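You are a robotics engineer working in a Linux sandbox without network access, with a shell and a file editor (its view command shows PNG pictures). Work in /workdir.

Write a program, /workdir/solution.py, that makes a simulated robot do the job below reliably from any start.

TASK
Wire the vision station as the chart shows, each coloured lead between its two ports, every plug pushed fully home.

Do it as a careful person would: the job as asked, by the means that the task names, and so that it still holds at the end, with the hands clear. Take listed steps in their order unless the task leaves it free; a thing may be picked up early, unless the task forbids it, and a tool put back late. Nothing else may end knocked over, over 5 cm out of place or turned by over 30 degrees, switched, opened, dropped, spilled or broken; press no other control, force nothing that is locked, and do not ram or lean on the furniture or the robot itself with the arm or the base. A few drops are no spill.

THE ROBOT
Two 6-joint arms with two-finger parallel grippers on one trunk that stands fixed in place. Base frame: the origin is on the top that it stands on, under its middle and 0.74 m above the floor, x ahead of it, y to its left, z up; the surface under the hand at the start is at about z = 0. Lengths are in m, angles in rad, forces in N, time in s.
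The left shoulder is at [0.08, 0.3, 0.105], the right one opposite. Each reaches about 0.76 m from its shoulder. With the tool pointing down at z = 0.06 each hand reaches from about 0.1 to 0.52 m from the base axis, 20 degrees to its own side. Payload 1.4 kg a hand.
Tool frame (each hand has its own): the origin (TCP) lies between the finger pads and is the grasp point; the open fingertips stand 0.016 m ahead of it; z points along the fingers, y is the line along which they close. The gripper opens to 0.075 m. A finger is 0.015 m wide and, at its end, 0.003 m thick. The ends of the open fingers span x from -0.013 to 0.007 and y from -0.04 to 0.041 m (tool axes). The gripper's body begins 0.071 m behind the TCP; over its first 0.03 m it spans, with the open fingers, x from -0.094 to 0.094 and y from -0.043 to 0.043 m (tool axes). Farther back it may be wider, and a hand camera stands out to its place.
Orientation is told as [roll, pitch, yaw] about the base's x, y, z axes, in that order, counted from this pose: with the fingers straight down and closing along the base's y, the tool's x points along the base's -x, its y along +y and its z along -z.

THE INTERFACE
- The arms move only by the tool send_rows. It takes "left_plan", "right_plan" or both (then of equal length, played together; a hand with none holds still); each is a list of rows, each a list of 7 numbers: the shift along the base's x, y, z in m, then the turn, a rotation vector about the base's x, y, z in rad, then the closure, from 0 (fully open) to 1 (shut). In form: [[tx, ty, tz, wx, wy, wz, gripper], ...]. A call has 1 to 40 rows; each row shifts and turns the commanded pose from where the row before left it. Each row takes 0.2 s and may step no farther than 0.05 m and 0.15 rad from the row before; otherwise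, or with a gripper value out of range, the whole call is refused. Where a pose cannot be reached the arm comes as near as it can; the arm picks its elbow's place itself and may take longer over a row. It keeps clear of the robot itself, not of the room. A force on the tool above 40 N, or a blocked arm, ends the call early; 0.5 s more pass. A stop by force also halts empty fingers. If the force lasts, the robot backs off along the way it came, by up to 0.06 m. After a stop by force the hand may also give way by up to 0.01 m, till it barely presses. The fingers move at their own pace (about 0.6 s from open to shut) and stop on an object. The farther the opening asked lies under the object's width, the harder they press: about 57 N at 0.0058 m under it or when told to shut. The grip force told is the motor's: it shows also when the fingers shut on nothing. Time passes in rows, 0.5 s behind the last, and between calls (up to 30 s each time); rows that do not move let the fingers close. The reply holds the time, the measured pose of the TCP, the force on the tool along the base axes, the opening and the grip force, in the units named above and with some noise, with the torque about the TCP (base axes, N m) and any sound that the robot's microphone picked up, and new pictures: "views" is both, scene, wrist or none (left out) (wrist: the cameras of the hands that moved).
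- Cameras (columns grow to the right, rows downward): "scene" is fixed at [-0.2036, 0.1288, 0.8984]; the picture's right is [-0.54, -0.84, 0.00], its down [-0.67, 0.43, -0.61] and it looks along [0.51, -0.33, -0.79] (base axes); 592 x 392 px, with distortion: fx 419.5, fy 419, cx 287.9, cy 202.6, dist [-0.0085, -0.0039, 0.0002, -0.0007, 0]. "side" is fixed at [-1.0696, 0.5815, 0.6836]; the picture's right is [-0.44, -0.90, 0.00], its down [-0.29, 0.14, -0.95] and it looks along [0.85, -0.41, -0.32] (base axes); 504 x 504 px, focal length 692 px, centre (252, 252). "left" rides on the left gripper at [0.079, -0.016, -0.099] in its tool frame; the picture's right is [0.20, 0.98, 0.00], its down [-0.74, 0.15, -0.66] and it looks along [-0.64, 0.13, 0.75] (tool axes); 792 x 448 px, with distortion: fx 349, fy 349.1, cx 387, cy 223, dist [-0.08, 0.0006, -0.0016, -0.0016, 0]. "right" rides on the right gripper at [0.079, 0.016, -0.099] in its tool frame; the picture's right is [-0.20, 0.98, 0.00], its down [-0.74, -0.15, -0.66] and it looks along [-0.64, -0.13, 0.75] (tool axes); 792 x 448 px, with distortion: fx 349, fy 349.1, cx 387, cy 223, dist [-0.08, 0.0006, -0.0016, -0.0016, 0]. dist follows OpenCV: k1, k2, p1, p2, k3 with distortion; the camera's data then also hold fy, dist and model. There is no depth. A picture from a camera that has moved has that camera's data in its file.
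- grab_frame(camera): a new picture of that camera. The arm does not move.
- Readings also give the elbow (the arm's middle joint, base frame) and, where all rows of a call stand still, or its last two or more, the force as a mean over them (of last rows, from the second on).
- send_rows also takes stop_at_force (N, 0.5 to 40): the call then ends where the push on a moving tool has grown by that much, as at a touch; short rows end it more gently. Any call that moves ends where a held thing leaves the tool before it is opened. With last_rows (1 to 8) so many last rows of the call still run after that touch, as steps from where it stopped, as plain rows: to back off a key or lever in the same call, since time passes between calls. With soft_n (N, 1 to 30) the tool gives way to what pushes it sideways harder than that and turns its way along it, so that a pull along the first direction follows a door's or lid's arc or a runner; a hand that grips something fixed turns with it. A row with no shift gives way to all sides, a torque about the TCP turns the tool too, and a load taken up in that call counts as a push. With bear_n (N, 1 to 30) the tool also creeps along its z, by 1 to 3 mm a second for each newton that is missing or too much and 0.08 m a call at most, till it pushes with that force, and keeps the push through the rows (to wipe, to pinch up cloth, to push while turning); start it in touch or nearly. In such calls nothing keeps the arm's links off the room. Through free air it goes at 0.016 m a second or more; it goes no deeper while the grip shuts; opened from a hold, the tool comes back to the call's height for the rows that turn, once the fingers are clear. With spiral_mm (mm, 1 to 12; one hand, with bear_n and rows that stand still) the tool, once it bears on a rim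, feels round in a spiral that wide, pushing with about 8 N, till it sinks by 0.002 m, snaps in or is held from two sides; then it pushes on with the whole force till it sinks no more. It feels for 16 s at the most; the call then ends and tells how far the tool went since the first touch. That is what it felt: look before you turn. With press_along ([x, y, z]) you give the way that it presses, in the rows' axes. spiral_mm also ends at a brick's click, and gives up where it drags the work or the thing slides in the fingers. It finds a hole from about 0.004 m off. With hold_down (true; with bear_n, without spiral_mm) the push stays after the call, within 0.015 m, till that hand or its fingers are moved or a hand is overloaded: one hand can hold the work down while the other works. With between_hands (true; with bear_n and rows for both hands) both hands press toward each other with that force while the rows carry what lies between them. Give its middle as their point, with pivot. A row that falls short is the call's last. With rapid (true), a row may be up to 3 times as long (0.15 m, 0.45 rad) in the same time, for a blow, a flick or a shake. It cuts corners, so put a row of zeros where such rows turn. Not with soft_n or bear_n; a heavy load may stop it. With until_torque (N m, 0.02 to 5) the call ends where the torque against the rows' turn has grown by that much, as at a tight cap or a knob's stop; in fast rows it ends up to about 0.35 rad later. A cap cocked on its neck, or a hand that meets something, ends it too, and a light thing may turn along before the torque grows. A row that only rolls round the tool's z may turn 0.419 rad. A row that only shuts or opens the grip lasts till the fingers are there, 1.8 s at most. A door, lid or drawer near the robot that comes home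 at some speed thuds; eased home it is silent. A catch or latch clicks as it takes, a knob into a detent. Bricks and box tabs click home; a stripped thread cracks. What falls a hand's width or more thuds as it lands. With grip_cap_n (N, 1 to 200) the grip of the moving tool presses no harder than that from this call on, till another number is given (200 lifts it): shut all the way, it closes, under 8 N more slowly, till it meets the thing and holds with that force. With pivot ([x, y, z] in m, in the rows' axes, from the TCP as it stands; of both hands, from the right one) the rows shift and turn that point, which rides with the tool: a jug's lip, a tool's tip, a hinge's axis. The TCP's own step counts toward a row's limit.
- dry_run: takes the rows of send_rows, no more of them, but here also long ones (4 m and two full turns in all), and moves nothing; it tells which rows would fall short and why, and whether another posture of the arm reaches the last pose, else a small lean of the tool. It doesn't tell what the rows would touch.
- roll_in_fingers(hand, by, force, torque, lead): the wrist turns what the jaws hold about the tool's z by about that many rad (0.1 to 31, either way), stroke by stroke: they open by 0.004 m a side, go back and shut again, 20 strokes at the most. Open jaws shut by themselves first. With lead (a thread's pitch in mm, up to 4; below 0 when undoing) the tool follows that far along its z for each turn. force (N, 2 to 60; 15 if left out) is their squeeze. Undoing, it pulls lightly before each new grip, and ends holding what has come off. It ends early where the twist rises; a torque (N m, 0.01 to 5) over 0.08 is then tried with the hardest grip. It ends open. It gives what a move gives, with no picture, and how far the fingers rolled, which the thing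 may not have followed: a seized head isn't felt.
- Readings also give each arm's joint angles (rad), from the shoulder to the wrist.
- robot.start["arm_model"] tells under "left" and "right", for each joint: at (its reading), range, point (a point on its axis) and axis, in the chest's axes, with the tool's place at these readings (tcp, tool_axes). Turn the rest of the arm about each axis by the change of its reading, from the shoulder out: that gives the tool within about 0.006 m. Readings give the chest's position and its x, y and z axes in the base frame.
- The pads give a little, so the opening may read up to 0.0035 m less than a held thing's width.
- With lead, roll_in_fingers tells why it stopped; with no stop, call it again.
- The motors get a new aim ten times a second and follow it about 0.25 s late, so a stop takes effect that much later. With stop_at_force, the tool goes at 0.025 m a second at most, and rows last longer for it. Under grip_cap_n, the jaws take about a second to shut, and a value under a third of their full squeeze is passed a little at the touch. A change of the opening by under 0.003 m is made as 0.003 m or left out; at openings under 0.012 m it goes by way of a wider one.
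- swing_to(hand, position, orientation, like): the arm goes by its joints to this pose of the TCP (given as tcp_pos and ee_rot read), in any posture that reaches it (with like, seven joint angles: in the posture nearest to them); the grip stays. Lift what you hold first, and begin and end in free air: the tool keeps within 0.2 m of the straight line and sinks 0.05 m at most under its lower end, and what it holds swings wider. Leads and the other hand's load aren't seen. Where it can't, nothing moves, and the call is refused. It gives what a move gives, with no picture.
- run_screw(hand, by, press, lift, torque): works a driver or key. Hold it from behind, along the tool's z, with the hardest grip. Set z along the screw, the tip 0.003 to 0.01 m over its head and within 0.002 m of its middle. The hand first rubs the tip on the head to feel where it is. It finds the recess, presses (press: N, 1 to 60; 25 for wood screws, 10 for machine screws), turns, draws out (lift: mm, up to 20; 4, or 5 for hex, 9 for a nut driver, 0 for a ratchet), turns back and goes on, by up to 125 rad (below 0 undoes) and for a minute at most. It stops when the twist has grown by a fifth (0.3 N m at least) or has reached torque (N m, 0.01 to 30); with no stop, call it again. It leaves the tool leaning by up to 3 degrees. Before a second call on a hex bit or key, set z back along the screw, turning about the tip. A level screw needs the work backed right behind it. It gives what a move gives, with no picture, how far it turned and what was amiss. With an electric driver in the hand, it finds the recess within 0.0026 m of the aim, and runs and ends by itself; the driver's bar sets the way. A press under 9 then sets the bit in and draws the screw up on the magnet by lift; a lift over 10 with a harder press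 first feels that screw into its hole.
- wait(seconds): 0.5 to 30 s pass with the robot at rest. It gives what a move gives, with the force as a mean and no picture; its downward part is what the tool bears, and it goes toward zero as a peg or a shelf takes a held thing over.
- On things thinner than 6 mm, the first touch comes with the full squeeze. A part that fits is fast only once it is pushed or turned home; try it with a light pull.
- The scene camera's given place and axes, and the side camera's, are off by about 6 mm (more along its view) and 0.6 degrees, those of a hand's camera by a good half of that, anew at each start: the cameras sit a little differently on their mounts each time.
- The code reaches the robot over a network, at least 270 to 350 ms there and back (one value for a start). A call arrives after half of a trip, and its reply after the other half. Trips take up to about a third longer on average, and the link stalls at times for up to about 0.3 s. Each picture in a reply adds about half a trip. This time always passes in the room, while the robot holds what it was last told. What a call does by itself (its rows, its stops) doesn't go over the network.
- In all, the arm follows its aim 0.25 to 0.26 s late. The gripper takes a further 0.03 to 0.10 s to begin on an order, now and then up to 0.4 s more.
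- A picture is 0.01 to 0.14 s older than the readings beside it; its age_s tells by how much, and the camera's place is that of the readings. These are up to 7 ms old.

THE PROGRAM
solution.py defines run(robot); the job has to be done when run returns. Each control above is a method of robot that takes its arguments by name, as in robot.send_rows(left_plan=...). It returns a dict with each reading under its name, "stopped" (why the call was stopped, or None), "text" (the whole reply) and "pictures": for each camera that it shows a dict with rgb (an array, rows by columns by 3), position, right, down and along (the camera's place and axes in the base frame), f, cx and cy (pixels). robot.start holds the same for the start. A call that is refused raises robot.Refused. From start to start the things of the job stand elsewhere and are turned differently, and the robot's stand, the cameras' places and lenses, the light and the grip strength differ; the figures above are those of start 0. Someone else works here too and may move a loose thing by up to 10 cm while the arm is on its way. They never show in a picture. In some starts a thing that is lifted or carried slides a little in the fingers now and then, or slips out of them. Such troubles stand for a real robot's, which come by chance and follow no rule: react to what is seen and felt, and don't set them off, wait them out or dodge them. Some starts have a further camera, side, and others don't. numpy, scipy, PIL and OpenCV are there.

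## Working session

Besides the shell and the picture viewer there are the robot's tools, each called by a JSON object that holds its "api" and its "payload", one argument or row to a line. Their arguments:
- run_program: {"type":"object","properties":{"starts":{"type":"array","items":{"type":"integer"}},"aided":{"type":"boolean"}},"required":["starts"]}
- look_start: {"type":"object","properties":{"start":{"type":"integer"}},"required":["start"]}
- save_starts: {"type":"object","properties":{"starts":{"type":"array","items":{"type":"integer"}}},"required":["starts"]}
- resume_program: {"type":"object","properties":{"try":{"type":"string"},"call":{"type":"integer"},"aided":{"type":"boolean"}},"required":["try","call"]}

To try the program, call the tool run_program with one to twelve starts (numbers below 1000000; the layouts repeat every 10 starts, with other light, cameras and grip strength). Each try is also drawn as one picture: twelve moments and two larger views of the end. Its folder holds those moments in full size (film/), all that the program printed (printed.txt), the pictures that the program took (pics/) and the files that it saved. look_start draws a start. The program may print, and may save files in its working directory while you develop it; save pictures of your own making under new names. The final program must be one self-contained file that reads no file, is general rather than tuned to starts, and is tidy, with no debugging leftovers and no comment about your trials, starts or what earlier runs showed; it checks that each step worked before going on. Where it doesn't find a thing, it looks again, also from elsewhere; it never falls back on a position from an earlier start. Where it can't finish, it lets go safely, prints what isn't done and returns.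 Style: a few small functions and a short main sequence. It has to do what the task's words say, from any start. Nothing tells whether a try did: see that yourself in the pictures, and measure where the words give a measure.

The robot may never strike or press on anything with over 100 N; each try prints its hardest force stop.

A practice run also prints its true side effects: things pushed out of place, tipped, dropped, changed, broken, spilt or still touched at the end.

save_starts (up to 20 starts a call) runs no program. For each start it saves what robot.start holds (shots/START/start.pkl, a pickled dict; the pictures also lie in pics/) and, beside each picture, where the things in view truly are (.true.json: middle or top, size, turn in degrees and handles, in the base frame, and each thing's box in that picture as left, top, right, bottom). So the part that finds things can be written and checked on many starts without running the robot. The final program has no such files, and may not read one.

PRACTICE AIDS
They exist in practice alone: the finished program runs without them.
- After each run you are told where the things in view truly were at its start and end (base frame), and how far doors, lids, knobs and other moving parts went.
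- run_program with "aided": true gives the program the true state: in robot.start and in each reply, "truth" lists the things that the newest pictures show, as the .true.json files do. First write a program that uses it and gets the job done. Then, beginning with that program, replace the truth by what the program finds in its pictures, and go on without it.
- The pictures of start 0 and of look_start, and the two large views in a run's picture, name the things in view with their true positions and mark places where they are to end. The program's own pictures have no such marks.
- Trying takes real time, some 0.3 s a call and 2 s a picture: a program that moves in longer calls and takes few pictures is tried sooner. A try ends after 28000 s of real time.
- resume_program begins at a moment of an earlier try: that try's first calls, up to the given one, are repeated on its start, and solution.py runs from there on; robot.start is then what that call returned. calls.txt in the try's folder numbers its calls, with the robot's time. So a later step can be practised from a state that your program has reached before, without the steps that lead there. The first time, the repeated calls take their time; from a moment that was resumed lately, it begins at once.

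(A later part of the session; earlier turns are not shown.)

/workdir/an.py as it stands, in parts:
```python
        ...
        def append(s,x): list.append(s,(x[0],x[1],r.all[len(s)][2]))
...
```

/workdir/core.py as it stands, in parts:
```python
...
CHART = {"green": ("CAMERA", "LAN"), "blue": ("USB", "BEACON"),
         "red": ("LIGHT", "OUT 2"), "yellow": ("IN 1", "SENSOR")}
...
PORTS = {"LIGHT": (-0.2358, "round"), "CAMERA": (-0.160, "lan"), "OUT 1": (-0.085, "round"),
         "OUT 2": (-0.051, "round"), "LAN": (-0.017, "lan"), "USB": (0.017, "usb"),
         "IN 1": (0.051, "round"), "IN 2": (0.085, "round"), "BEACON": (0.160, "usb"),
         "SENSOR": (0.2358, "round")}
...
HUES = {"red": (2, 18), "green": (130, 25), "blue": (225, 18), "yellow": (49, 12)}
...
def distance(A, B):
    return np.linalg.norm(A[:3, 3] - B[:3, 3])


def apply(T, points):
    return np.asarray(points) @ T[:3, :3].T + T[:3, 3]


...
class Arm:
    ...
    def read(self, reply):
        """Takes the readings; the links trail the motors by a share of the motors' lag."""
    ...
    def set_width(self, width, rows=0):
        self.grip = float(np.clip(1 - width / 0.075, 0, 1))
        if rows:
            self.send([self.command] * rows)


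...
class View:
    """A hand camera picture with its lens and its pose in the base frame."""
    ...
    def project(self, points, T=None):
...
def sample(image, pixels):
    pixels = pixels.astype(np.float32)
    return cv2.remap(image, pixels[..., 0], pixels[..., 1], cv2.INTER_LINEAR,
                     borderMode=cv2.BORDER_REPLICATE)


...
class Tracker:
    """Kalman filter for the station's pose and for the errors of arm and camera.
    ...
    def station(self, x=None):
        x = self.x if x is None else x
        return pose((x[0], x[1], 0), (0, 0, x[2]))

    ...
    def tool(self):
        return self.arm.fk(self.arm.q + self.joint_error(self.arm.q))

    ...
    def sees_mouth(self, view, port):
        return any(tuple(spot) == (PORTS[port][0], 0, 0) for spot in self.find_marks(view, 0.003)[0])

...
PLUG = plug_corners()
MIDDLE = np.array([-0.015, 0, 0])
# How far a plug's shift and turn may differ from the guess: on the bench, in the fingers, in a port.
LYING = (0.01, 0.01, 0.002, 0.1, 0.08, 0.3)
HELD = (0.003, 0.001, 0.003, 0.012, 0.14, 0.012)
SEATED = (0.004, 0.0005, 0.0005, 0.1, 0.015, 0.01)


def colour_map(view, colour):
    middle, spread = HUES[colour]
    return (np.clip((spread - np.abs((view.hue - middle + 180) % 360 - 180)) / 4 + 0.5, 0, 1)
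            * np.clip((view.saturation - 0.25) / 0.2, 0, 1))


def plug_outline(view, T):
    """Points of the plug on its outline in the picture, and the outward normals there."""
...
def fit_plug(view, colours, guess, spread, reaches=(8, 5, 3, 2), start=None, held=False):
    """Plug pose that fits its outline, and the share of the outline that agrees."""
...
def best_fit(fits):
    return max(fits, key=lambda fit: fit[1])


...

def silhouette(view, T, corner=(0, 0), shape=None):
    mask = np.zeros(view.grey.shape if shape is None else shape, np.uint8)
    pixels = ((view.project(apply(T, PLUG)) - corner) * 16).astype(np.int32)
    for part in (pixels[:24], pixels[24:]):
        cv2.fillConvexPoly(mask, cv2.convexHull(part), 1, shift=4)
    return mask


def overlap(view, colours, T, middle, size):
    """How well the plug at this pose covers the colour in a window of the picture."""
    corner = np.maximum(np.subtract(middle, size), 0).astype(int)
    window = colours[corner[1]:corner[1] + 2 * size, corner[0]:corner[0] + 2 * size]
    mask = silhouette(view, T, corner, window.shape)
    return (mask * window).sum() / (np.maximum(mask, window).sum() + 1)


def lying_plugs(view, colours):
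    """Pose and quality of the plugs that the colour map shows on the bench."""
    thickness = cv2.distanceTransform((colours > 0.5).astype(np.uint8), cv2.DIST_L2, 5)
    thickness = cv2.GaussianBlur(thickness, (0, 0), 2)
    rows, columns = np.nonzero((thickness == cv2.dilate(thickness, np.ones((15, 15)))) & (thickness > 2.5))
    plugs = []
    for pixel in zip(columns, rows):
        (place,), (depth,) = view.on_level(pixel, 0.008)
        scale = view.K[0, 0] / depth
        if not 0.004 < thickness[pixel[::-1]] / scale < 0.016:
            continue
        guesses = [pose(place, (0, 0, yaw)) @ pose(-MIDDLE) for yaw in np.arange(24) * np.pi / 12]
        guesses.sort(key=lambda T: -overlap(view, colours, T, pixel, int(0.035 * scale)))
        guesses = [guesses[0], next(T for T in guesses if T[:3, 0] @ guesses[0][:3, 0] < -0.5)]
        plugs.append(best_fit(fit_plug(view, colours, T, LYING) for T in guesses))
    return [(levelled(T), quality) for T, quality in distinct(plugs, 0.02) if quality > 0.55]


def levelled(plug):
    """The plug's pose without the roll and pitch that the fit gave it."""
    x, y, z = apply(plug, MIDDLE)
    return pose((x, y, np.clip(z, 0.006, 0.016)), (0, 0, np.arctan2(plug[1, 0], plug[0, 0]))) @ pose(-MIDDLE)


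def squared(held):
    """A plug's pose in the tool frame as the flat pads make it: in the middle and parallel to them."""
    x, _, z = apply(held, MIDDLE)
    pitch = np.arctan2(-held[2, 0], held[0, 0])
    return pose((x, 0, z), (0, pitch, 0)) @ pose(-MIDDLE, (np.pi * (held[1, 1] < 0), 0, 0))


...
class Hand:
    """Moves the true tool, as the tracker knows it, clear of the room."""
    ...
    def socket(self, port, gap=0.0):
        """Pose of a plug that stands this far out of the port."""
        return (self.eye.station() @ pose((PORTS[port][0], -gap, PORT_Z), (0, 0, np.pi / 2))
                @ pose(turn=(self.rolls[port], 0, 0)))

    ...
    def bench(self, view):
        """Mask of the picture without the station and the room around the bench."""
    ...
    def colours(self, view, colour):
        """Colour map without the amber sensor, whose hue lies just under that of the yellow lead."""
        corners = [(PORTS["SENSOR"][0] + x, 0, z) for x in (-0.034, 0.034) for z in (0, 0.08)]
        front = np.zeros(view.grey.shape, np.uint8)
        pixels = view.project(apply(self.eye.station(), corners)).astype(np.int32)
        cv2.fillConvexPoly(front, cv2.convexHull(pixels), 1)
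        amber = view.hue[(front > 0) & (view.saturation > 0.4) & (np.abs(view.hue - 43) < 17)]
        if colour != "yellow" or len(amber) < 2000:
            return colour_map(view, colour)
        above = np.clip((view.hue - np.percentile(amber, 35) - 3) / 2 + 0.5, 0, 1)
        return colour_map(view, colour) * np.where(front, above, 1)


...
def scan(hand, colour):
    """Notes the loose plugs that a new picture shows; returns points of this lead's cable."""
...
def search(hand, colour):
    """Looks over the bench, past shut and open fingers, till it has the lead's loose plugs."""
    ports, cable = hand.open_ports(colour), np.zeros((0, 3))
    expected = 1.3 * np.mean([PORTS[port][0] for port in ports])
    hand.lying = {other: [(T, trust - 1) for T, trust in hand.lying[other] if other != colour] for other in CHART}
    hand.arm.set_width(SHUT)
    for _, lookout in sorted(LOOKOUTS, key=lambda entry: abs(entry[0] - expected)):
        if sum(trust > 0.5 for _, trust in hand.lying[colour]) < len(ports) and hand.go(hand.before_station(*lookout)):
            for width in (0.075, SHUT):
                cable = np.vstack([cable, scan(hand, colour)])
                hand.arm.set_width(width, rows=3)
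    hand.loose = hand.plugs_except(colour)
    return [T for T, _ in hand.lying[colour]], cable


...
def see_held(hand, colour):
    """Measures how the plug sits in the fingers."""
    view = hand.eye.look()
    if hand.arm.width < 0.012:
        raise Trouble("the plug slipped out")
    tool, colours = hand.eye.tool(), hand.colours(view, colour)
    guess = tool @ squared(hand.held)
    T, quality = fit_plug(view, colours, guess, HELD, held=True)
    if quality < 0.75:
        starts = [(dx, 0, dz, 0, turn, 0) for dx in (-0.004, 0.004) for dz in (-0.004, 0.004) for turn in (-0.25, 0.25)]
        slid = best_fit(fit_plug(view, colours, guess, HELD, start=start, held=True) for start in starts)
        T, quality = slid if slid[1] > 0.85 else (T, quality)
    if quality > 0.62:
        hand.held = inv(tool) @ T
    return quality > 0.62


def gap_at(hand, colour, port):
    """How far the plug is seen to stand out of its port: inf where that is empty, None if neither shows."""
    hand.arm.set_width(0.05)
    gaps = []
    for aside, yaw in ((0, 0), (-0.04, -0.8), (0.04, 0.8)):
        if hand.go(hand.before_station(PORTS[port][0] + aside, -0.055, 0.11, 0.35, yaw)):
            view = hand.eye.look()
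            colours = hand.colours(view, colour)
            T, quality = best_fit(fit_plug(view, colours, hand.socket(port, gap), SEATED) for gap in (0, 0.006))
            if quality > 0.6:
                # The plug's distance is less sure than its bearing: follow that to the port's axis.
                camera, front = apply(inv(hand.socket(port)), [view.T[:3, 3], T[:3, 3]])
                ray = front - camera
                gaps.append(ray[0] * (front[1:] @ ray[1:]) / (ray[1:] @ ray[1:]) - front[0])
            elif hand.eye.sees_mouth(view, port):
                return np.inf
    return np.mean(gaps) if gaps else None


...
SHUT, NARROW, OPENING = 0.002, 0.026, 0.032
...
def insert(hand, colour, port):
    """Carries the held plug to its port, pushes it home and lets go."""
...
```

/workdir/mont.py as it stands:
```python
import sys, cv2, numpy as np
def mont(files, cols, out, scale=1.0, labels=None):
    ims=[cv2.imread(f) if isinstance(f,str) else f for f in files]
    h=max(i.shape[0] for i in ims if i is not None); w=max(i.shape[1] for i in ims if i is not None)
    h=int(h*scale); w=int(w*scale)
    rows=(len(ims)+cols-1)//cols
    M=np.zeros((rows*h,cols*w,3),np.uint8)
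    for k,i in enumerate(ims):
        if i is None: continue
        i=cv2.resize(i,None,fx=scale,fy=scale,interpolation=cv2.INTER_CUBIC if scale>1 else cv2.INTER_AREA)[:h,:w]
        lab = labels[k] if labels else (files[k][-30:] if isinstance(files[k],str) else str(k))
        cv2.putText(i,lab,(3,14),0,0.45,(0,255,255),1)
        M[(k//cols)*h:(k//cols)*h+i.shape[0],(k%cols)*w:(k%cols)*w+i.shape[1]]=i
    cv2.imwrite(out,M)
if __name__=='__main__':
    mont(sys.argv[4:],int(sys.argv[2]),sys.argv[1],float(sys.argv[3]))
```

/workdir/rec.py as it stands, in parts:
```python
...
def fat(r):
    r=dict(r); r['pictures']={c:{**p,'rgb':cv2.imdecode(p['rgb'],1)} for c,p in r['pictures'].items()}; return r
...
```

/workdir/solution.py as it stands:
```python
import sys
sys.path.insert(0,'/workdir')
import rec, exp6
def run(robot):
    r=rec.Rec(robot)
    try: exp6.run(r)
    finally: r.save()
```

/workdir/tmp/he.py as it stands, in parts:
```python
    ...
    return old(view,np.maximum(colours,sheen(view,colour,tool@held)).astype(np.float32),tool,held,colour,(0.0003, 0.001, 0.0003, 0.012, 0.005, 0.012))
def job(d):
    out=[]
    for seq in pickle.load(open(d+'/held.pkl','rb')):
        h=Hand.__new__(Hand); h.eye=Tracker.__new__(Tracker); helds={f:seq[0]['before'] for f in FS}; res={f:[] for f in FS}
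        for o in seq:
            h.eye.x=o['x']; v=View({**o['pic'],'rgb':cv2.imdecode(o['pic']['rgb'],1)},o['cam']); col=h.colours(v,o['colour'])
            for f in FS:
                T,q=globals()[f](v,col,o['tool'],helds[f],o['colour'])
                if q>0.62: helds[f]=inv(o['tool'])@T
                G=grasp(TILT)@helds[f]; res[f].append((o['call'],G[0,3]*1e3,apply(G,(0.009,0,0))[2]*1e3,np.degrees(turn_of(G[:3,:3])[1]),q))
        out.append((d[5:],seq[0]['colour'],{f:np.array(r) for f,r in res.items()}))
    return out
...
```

View /workdir/tmp/m.png

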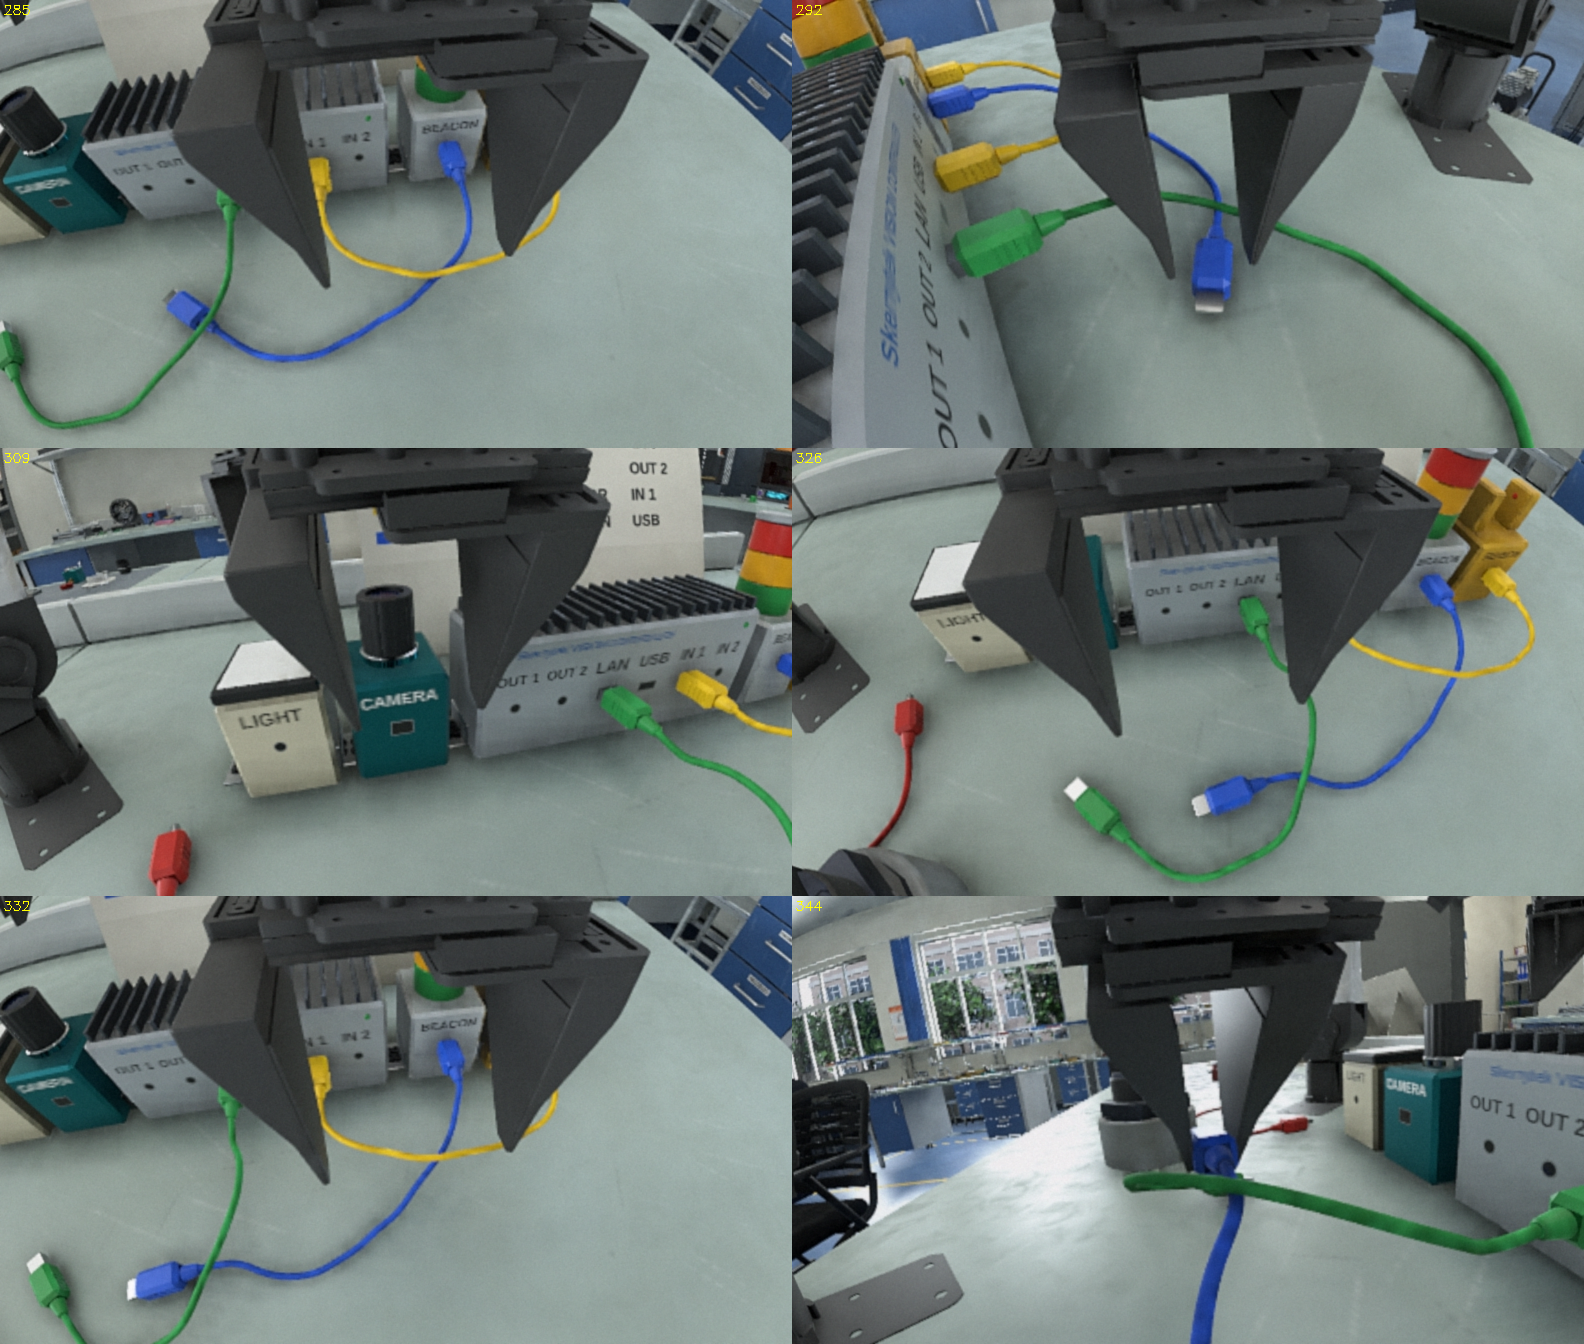

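```bash
cd /workdir && python3 - <<'E'
s=open('core.py').read()
# masks
old=s[s.index('def silhouette('):s.index('def overlap(')]
new='''def covered(view, points, corner=(0, 0), shape=None):
    """Mask of what the points' hull covers of the picture, or of a window in it."""
    mask = np.zeros(view.grey.shape if shape is None else shape, np.uint8)
    pixels = ((view.project(points) - corner) * 16).astype(np.int32)
    return cv2.fillConvexPoly(mask, cv2.convexHull(pixels), 1, shift=4) > 0


def sheen(view, colour, plug):
    """Colour map of a held plug's top, which mirrors what is behind it and keeps only a tint."""
    tint = view.saturation * np.cos(np.radians(view.hue - HUES[colour][0]))
    top, behind = (
        covered(view, apply(plug, [(x, y, z) for x, z in (near, (0, 0.014)) for y in (-0.007, 0.007)]))
        for near in ((-0.027, 0.005), (0, 0.01)))
    plain = max(np.percentile(tint[behind], 85), -0.1)
    return np.float32(top * (view.saturation < 0.5) * np.clip((tint - plain - 0.06) / 0.1, 0, 1))


def tail(view, colours, plug):
    """Share of the stretch behind a lying plug's body where its boot or cable shows."""
    reach, angle = np.meshgrid(np.linspace(0.006, 0.04, 18), np.linspace(-0.5, 0.5, 25))
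    fan = np.stack([-0.03 - reach * np.cos(angle), reach * np.sin(angle), -reach / 10], -1)
    return sample(colours, view.project(apply(plug, fan))).max(0).mean()


'''
s=s.replace(old,new)
s=s.replace('''    mask = silhouette(view, T, corner, window.shape)
''','''    mask = np.any([covered(view, apply(T, part), corner, window.shape) for part in (PLUG[:24], PLUG[24:])], 0)
''')
s=s.replace('''        plugs.append(best_fit(fit_plug(view, colours, T, LYING) for T in guesses))
''','''        fits = [fit_plug(view, colours, T, LYING) for T in guesses]
        plugs.append(max(fits, key=lambda fit: fit[1] + 0.4 * tail(view, colours, fit[0])))
''')
old=s[s.index('        front = np.zeros(view.grey.shape, np.uint8)\n'):s.index('        if colour != "yellow" or')]
new='''        front = covered(view, apply(self.eye.station(), corners))
        amber = view.hue[front & (view.saturation > 0.4) & (np.abs(view.hue - 43) < 17)]
'''
s=s.replace(old,new)
old=s[s.index('    tool, colours = hand.eye.tool(), hand.colours(view, colour)'):s.index('    if quality > 0.62:\n        hand.held')]
new='''    tool = hand.eye.tool()
    guess = tool @ squared(hand.held)
    colours = np.maximum(hand.colours(view, colour), sheen(view, colour, guess))
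    T, quality = fit_plug(view, colours, guess, HELD, held=True)
    if quality < 0.75:
        starts = itertools.product((-0.004, 0.004), [0], (-0.004, 0.004), [0], (-0.25, 0.25), [0])
        slid = best_fit(fit_plug(view, colours, guess, HELD, start=start, held=True) for start in starts)
        T, quality = slid if slid[1] > 0.85 else fit_plug(view, colours, guess, STEADY, held=True)
'''
s=s.replace(old,new)
s=s.replace('''# How far a plug's shift and turn may differ from the guess: on the bench, in the fingers, in a port.
LYING = (0.01, 0.01, 0.002, 0.1, 0.08, 0.3)
HELD = (0.003, 0.001, 0.003, 0.012, 0.14, 0.012)
''','''# How far a plug's shift and turn may differ from the guess: on the bench, in the fingers
# (where it shows well, and where it does not), in a port.
LYING = (0.01, 0.01, 0.002, 0.1, 0.08, 0.3)
HELD = (0.003, 0.001, 0.003, 0.012, 0.14, 0.012)
STEADY = (0.0004, 0.001, 0.001, 0.012, 0.005, 0.012)
''')
s=s.replace('''            elif hand.eye.sees_mouth(view, port):
''','''            elif (hand.eye.sees_mouth(view, port)
                  or colours[covered(view, apply(hand.socket(port), PLUG))].mean() < 0.1):
''')
open('core.py','w').write(s)
s=open('tmp/he.py').read()
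s=s.replace("def job(d):","""def real(view,colours,tool,held,colour):
    import types
    h=types.SimpleNamespace(held=held,colours=lambda *a:colours,arm=types.SimpleNamespace(width=.016),eye=types.SimpleNamespace(look=lambda:view,tool=lambda:tool))
    ok=see_held(h,colour); return tool@h.held,float(ok)
def job(d):""")
open('tmp/he.py','w').write(s)
E
grep -n silhouette *.py; OMP_NUM_THREADS=1 python3 tmp/he.py real
cat > tmp/tl.py <<'E'
import sys,glob; sys.path.insert(0,'/workdir')
import rec,pickle,core
from core import *
from multiprocessing import Pool
cv2.setNumThreads(1)
def job(d):
    OBS=pickle.load(open(d+'/obs.pkl','rb')); L=pickle.load(open(d+'/rec.pkl','rb'))['log']; out=[]; n=0; tl=core.tail
    h=Hand.__new__(Hand); h.eye=Tracker.__new__(Tracker); h.seated=set(PORTS)-{'OUT 1','IN 2'}
    for o in OBS:
        if o['fits']: continue
        v=View(rec.fat(L[o['call']-1][2])['pictures']['right'],o['T']); h.eye.x=o['x']; b=h.bench(v)
        tr=L[o['call']-1][2].get('truth') or []; tr=tr if isinstance(tr,list) else tr['things']
        for c in CHART:
            col=b*colour_map(v,c)
            for name,f in (('old',lambda *a:0),('new',tl)):
                core.tail=f
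                for T,q in lying_plugs(v,col):
                    n+=name=='new'
                    for t in tr:
                        if t['name']==c+' plug' and np.linalg.norm(t['centre']-apply(T,MIDDLE))<0.025 and t['centre'][2]<0.02:
                            e=(np.degrees(np.arctan2(T[1,0],T[0,0]))-90-t['yaw']+180)%360-180
                            if abs(e)>30: out.append('%s %d %s %s e%.0f q%.2f d%.2f'%(d[5:],o['call'],c,name,e,q,distance(T,v.T)))
    core.tail=tl
    return out+['%s n %d'%(d,n)]
if __name__=='__main__':
    for o in Pool(2).map(job,sys.argv[1:],1): print('\n'.join(o))
E
time OMP_NUM_THREADS=1 python3 tmp/tl.py runs/035_*
```

```text
1t23 yel 324 12  -0.0  -4.7 [ -5.0  -0.0] u1
1t28 blu 76 12  -0.4  -3.8 [ -4.8  -0.3] u0
1t36 gre 280 21  -1.6  -0.7 [ -1.6   5.5] u0
1t36 gre 1087 12  10.1  10.2 [  9.9  14.3] u0
5t24 gre 135 17  -0.3   0.5 [ -1.2   3.0] u0
5t24 blu 345 16   5.5   6.7 [  0.5   7.2] u0
5t29 gre 434 28  -0.4  -0.9 [ -3.8   0.4] u0
5t36 gre 187 12   3.2   2.2 [  1.6  11.4] u0
5t46 gre 185 45   1.3  14.3 [  0.2  18.2] u0
5t46 blu 344 12  -0.0   4.1 [ -0.0   4.7] u1
5t46 gre 691 7   6.0  12.8 [  6.0  13.3] u0
real mean jump of nose 0.096 q 0.941
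035_start24 389 red old e-35 q0.61 d0.27
035_start24 389 red new e-35 q0.61 d0.27
035_start24 392 red old e-161 q0.62 d0.25
035_start24 392 red new e-161 q0.62 d0.25
runs/035_start24 n 153
035_start29 335 green old e-179 q0.87 d0.49
035_start29 335 green new e-30 q0.83 d0.52
035_start29 335 red old e-179 q0.61 d0.63
035_start29 335 red new e40 q0.59 d0.64
035_start29 426 red old e-179 q0.59 d0.22
runs/035_start29 n 131
035_start36 216 blue new e-180 q0.85 d0.29
035_start36 222 red old e32 q0.93 d0.54
035_start36 222 red new e32 q0.93 d0.54
035_start36 225 green old e179 q0.57 d0.27
035_start36 225 green new e179 q0.57 d0.27
035_start36 225 red old e36 q0.92 d0.54
035_start36 225 red new e-145 q0.86 d0.52
035_start36 274 red old e55 q0.84 d0.52
035_start36 274 red new e55 q0.84 d0.52
runs/035_start36 n 108
035_start40 12 blue old e-33 q0.71 d0.32
035_start40 12 blue new e-33 q0.71 d0.32
035_start40 26 blue old e-50 q0.96 d0.49
035_start40 26 blue new e-50 q0.96 d0.49
035_start40 26 yellow old e-37 q0.65 d0.55
035_start40 26 yellow new e-37 q0.65 d0.55
035_start40 61 blue old e-35 q0.56 d0.42
035_start40 61 blue new e-35 q0.56 d0.42
035_start40 63 blue old e-44 q0.55 d0.42
035_start40 63 blue new e-44 q0.55 d0.42
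035_start40 71 blue old e-91 q0.58 d0.37
035_start40 71 blue new e-91 q0.58 d0.37
035_start40 110 blue old e-31 q0.57 d0.25
035_start40 110 blue new e-31 q0.57 d0.25
035_start40 110 red old e34 q0.67 d0.39
035_start40 110 red new e34 q0.67 d0.39
035_start40 113 red old e-103 q0.74 d0.35
035_start40 113 red new e-103 q0.74 d0.35
035_start40 200 red old e-156 q0.61 d0.26
035_start40 200 red new e-156 q0.61 d0.26
035_start40 204 yellow old e85 q0.57 d0.60
035_start40 204 yellow new e85 q0.57 d0.60
runs/035_start40 n 89
035_start41 29 green old e-149 q0.78 d0.38
035_start41 29 green new e-149 q0.78 d0.38
035_start41 29 red old e-164 q0.76 d0.61
035_start41 29 red new e-164 q0.76 d0.61
035_start41 138 yellow old e139 q0.74 d0.46
035_start41 138 yellow new e139 q0.74 d0.46
runs/035_start41 n 137
035_start42 250 red old e-35 q0.60 d0.27
035_start42 250 red new e-35 q0.60 d0.27
035_start42 252 red old e-41 q0.56 d0.27
035_start42 252 red new e-41 q0.56 d0.27
035_start42 256 red old e-115 q0.71 d0.46
035_start42 256 red new e-115 q0.71 d0.46
035_start42 302 red old e176 q0.61 d0.13
035_start42 302 red new e176 q0.61 d0.13
runs/035_start42 n 118
035_start43 25 red new e-155 q0.56 d0.40
035_start43 113 yellow old e164 q0.57 d0.32
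035_start43 113 yellow new e164 q0.57 d0.32
035_start43 157 yellow old e179 q0.69 d0.27
035_start43 163 yellow old e166 q0.66 d0.32
035_start43 163 yellow new e166 q0.66 d0.32
runs/035_start43 n 105
035_start45 69 yellow old e-31 q0.61 d0.36
035_start45 69 yellow new e-31 q0.61 d0.36
035_start45 75 yellow old e114 q0.69 d0.29
035_start45 75 yellow new e114 q0.69 d0.29
035_start45 312 red old e-177 q0.72 d0.19
runs/035_start45 n 104
035_start46 283 blue old e179 q0.88 d0.29
035_start46 285 blue old e180 q0.88 d0.29
035_start46 336 blue old e179 q0.58 d0.16
035_start46 336 red new e-145 q0.78 d0.39
runs/035_start46 n 131
035_start47 17 yellow old e68 q0.55 d0.48
035_start47 17 yellow new e68 q0.55 d0.48
035_start47 19 yellow old e45 q0.60 d0.48
035_start47 19 yellow new e45 q0.60 d0.48
035_start47 25 yellow old e153 q0.59 d0.48
035_start47 69 yellow old e40 q0.68 d0.48
035_start47 69 yellow new e40 q0.68 d0.48
035_start47 71 yellow old e150 q0.63 d0.48
035_start47 81 yellow old e45 q0.65 d0.48
035_start47 81 yellow new e45 q0.65 d0.48
035_start47 83 yellow old e128 q0.59 d0.48
035_start47 83 yellow new e128 q0.59 d0.48
035_start47 87 yellow old e42 q0.78 d0.39
035_start47 87 yellow new e42 q0.78 d0.39
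035_start47 131 yellow old e35 q0.66 d0.48
035_start47 131 yellow new e35 q0.66 d0.48
035_start47 133 yellow old e157 q0.57 d0.48
035_start47 141 blue old e132 q0.66 d0.19
035_start47 141 blue new e132 q0.66 d0.19
035_start47 198 yellow old e-48 q0.60 d0.50
035_start47 198 yellow new e-48 q0.60 d0.50
035_start47 200 yellow old e44 q0.60 d0.48
035_start47 200 yellow new e44 q0.60 d0.48
035_start47 344 yellow old e50 q0.62 d0.48
035_start47 344 yellow new e50 q0.62 d0.48
035_start47 346 yellow old e124 q0.60 d0.48
035_start47 346 yellow new e124 q0.60 d0.48
runs/035_start47 n 127
real	1m20.607s
user	2m37.254s
sys	0m1.189s
```

```bash
cd /workdir && cat > tmp/tl2.py <<'E'
import sys; sys.path.insert(0,'/workdir')
import rec,pickle,core
from core import *
from mont import mont
ims=[];labs=[]; tl=core.tail
for a in sys.argv[1:]:
    d,c,col=a.split(':'); d='runs/'+d; c=int(c)
    o=next(o for o in pickle.load(open(d+'/obs.pkl','rb')) if o['call']>=c); L=pickle.load(open(d+'/rec.pkl','rb'))['log']
    v=View(rec.fat(L[o['call']-1][2])['pictures']['right'],o['T']); Z=3
    h=Hand.__new__(Hand); h.eye=Tracker.__new__(Tracker); h.seated=set(PORTS)-{'OUT 1','IN 2'}; h.eye.x=o['x']; cm=h.bench(v)*colour_map(v,col)
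    def t(view,colours,T):
        r=tl(view,colours,T); m=np.maximum((v.project(apply(T,MIDDLE))-60).astype(int),0)
        rgb=v.rgb*(0.6+0.4*cm[...,None])
        im=cv2.resize(rgb[m[1]:m[1]+120,m[0]:m[0]+120,::-1].astype(np.uint8),None,fx=Z,fy=Z,interpolation=cv2.INTER_CUBIC)
        for p in v.project(apply(T,plug_outline(v,T)[0])): cv2.circle(im,tuple(((p-m+.5)*Z).astype(int)),1,(255,255,255),-1)
        ims.append(np.ascontiguousarray(im[::-1,::-1])); labs.append('%s %d t%.2f q%.2f'%(d[-2:],o['call'],r,fit_plug(v,cm,T,LYING,(2,))[1])); return r
    core.tail=t; lying_plugs(v,cm)
mont(ims,4,'tmp/m.png',1,labs)
E
python3 tmp/tl2.py 035_start36:216:blue 035_start36:218:blue 035_start46:283:blue 035_start47:141:blue
```

```text
(no output)
```

View /workdir/tmp/m.png

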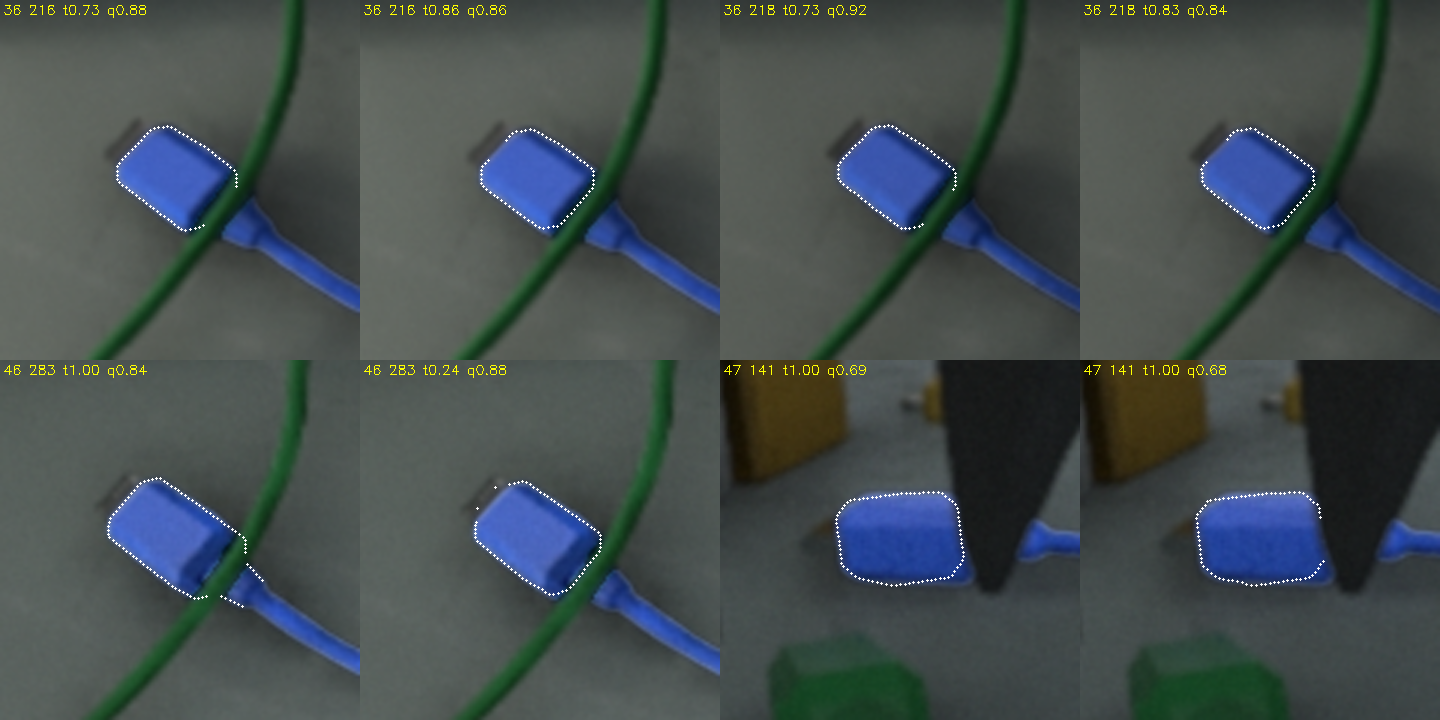

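```bash
cd /workdir && sed -i 's/tail(view, colours, fit\[0\])/tail(view, colours, levelled(fit[0]))/' core.py && sed -i "s/if abs(e)>30: out/if abs(e)>60 and q-distance(T,v.T)\/2>0.5: out/; s/return out+\['%s n %d'%(d,n)\]/return out/; s/print('.n'.join(o))/o and print('\\\\n'.join(o))/" tmp/tl.py && OMP_NUM_THREADS=1 python3 tmp/tl.py runs/035_* runs/031_start{21,22,23,25,26,27,28,36}
```

```text
035_start29 335 green old e-179 q0.87 d0.49
035_start36 225 red new e-145 q0.86 d0.52
035_start36 274 red new e-125 q0.83 d0.49
035_start40 113 red old e-103 q0.74 d0.35
035_start40 113 red new e-103 q0.74 d0.35
035_start41 29 green old e-149 q0.78 d0.38
035_start41 29 green new e-149 q0.78 d0.38
035_start41 138 yellow old e139 q0.74 d0.46
035_start41 138 yellow new e139 q0.74 d0.46
035_start41 315 red new e-170 q0.92 d0.56
035_start42 302 red old e176 q0.61 d0.13
035_start43 28 red new e-153 q0.73 d0.38
035_start43 157 yellow old e179 q0.69 d0.27
035_start45 75 yellow old e114 q0.69 d0.29
035_start45 75 yellow new e114 q0.69 d0.29
035_start45 312 red old e-177 q0.72 d0.19
035_start46 283 blue old e179 q0.88 d0.29
035_start46 285 blue old e180 q0.88 d0.29
035_start46 336 red new e-145 q0.78 d0.39
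035_start47 141 blue old e132 q0.66 d0.19
035_start47 141 blue new e132 q0.66 d0.19
031_start21 237 yellow old e179 q0.64 d0.26
031_start21 239 yellow old e180 q0.66 d0.26
031_start21 347 red new e-174 q0.90 d0.55
031_start21 350 green new e-144 q0.73 d0.31
031_start22 174 blue old e177 q0.60 d0.13
031_start22 225 yellow new e144 q0.85 d0.67
031_start23 316 yellow old e179 q0.71 d0.14
031_start25 6 yellow old e153 q0.78 d0.41
031_start25 32 yellow new e150 q0.73 d0.36
031_start25 311 red old e-177 q0.73 d0.19
031_start26 127 green old e-159 q0.72 d0.27
031_start26 127 red new e-152 q0.80 d0.50
031_start26 130 red old e-60 q0.98 d0.51
031_start26 130 red new e-60 q0.98 d0.51
031_start26 213 red new e-137 q0.90 d0.38
031_start27 136 blue new e120 q0.77 d0.20
031_start36 122 red new e-145 q0.76 d0.51
031_start36 125 green old e-149 q0.72 d0.26
031_start36 125 green new e-149 q0.72 d0.26
031_start36 125 red old e-85 q0.89 d0.52
031_start36 125 red new e-85 q0.89 d0.52
031_start36 125 red new e-166 q0.88 d0.37
031_start36 190 green old e-162 q0.66 d0.28
031_start36 255 red new e-151 q0.71 d0.38
```

```bash
cd /workdir && python3 - <<'E'
s=open('core.py').read()
s=s.replace('''    return sample(colours, view.project(apply(plug, fan))).max(0).mean()
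''','''    beside_body = colours * ~covered(view, apply(plug, PLUG[:24]))
    return sample(beside_body, view.project(apply(levelled(plug), fan))).max(0).mean()
''').replace("tail(view, colours, levelled(fit[0]))","tail(view, colours, fit[0])")
open('core.py','w').write(s)
E
OMP_NUM_THREADS=1 python3 tmp/tl.py runs/035_* runs/031_start{21,22,23,25,26,27,28,36} > tmp/tl.txt; grep -c old tmp/tl.txt; grep new tmp/tl.txt; python3 tmp/tl2.py 031_start27:136:blue 031_start36:125:green 035_start45:75:yellow
```

```text
22
035_start36 225 red new e-145 q0.86 d0.52
035_start36 274 red new e-125 q0.83 d0.49
035_start41 29 green new e-149 q0.78 d0.38
035_start41 138 yellow new e139 q0.74 d0.46
035_start41 315 red new e-170 q0.92 d0.56
035_start45 75 yellow new e114 q0.69 d0.29
031_start26 130 red new e-60 q0.98 d0.51
031_start36 125 red new e-85 q0.89 d0.52
```

```bash
cd /workdir && python3 - <<'E'
s=open('core.py').read()
s=s.replace('''    hand.arm.set_width(SHUT)
    for _, lookout in''','''    for _, lookout in''')
s=s.replace('''                cable = np.vstack([cable, scan(hand, colour)])
                hand.arm.set_width(width, rows=3)
''','''                hand.arm.set_width(width, rows=3)
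                cable = np.vstack([cable, scan(hand, colour)])
''').replace("past shut and open fingers","past open and shut fingers")
open('core.py','w').write(s)
E
python3 -c "import exp6"; cat solution.py | head -3; df -h /workdir | tail -1; du -sh runs
```

```text
import sys
sys.path.insert(0,'/workdir')
import rec, exp6
/dev/vda        252G  7.4G   74G  10% /
5.7G	runs
```

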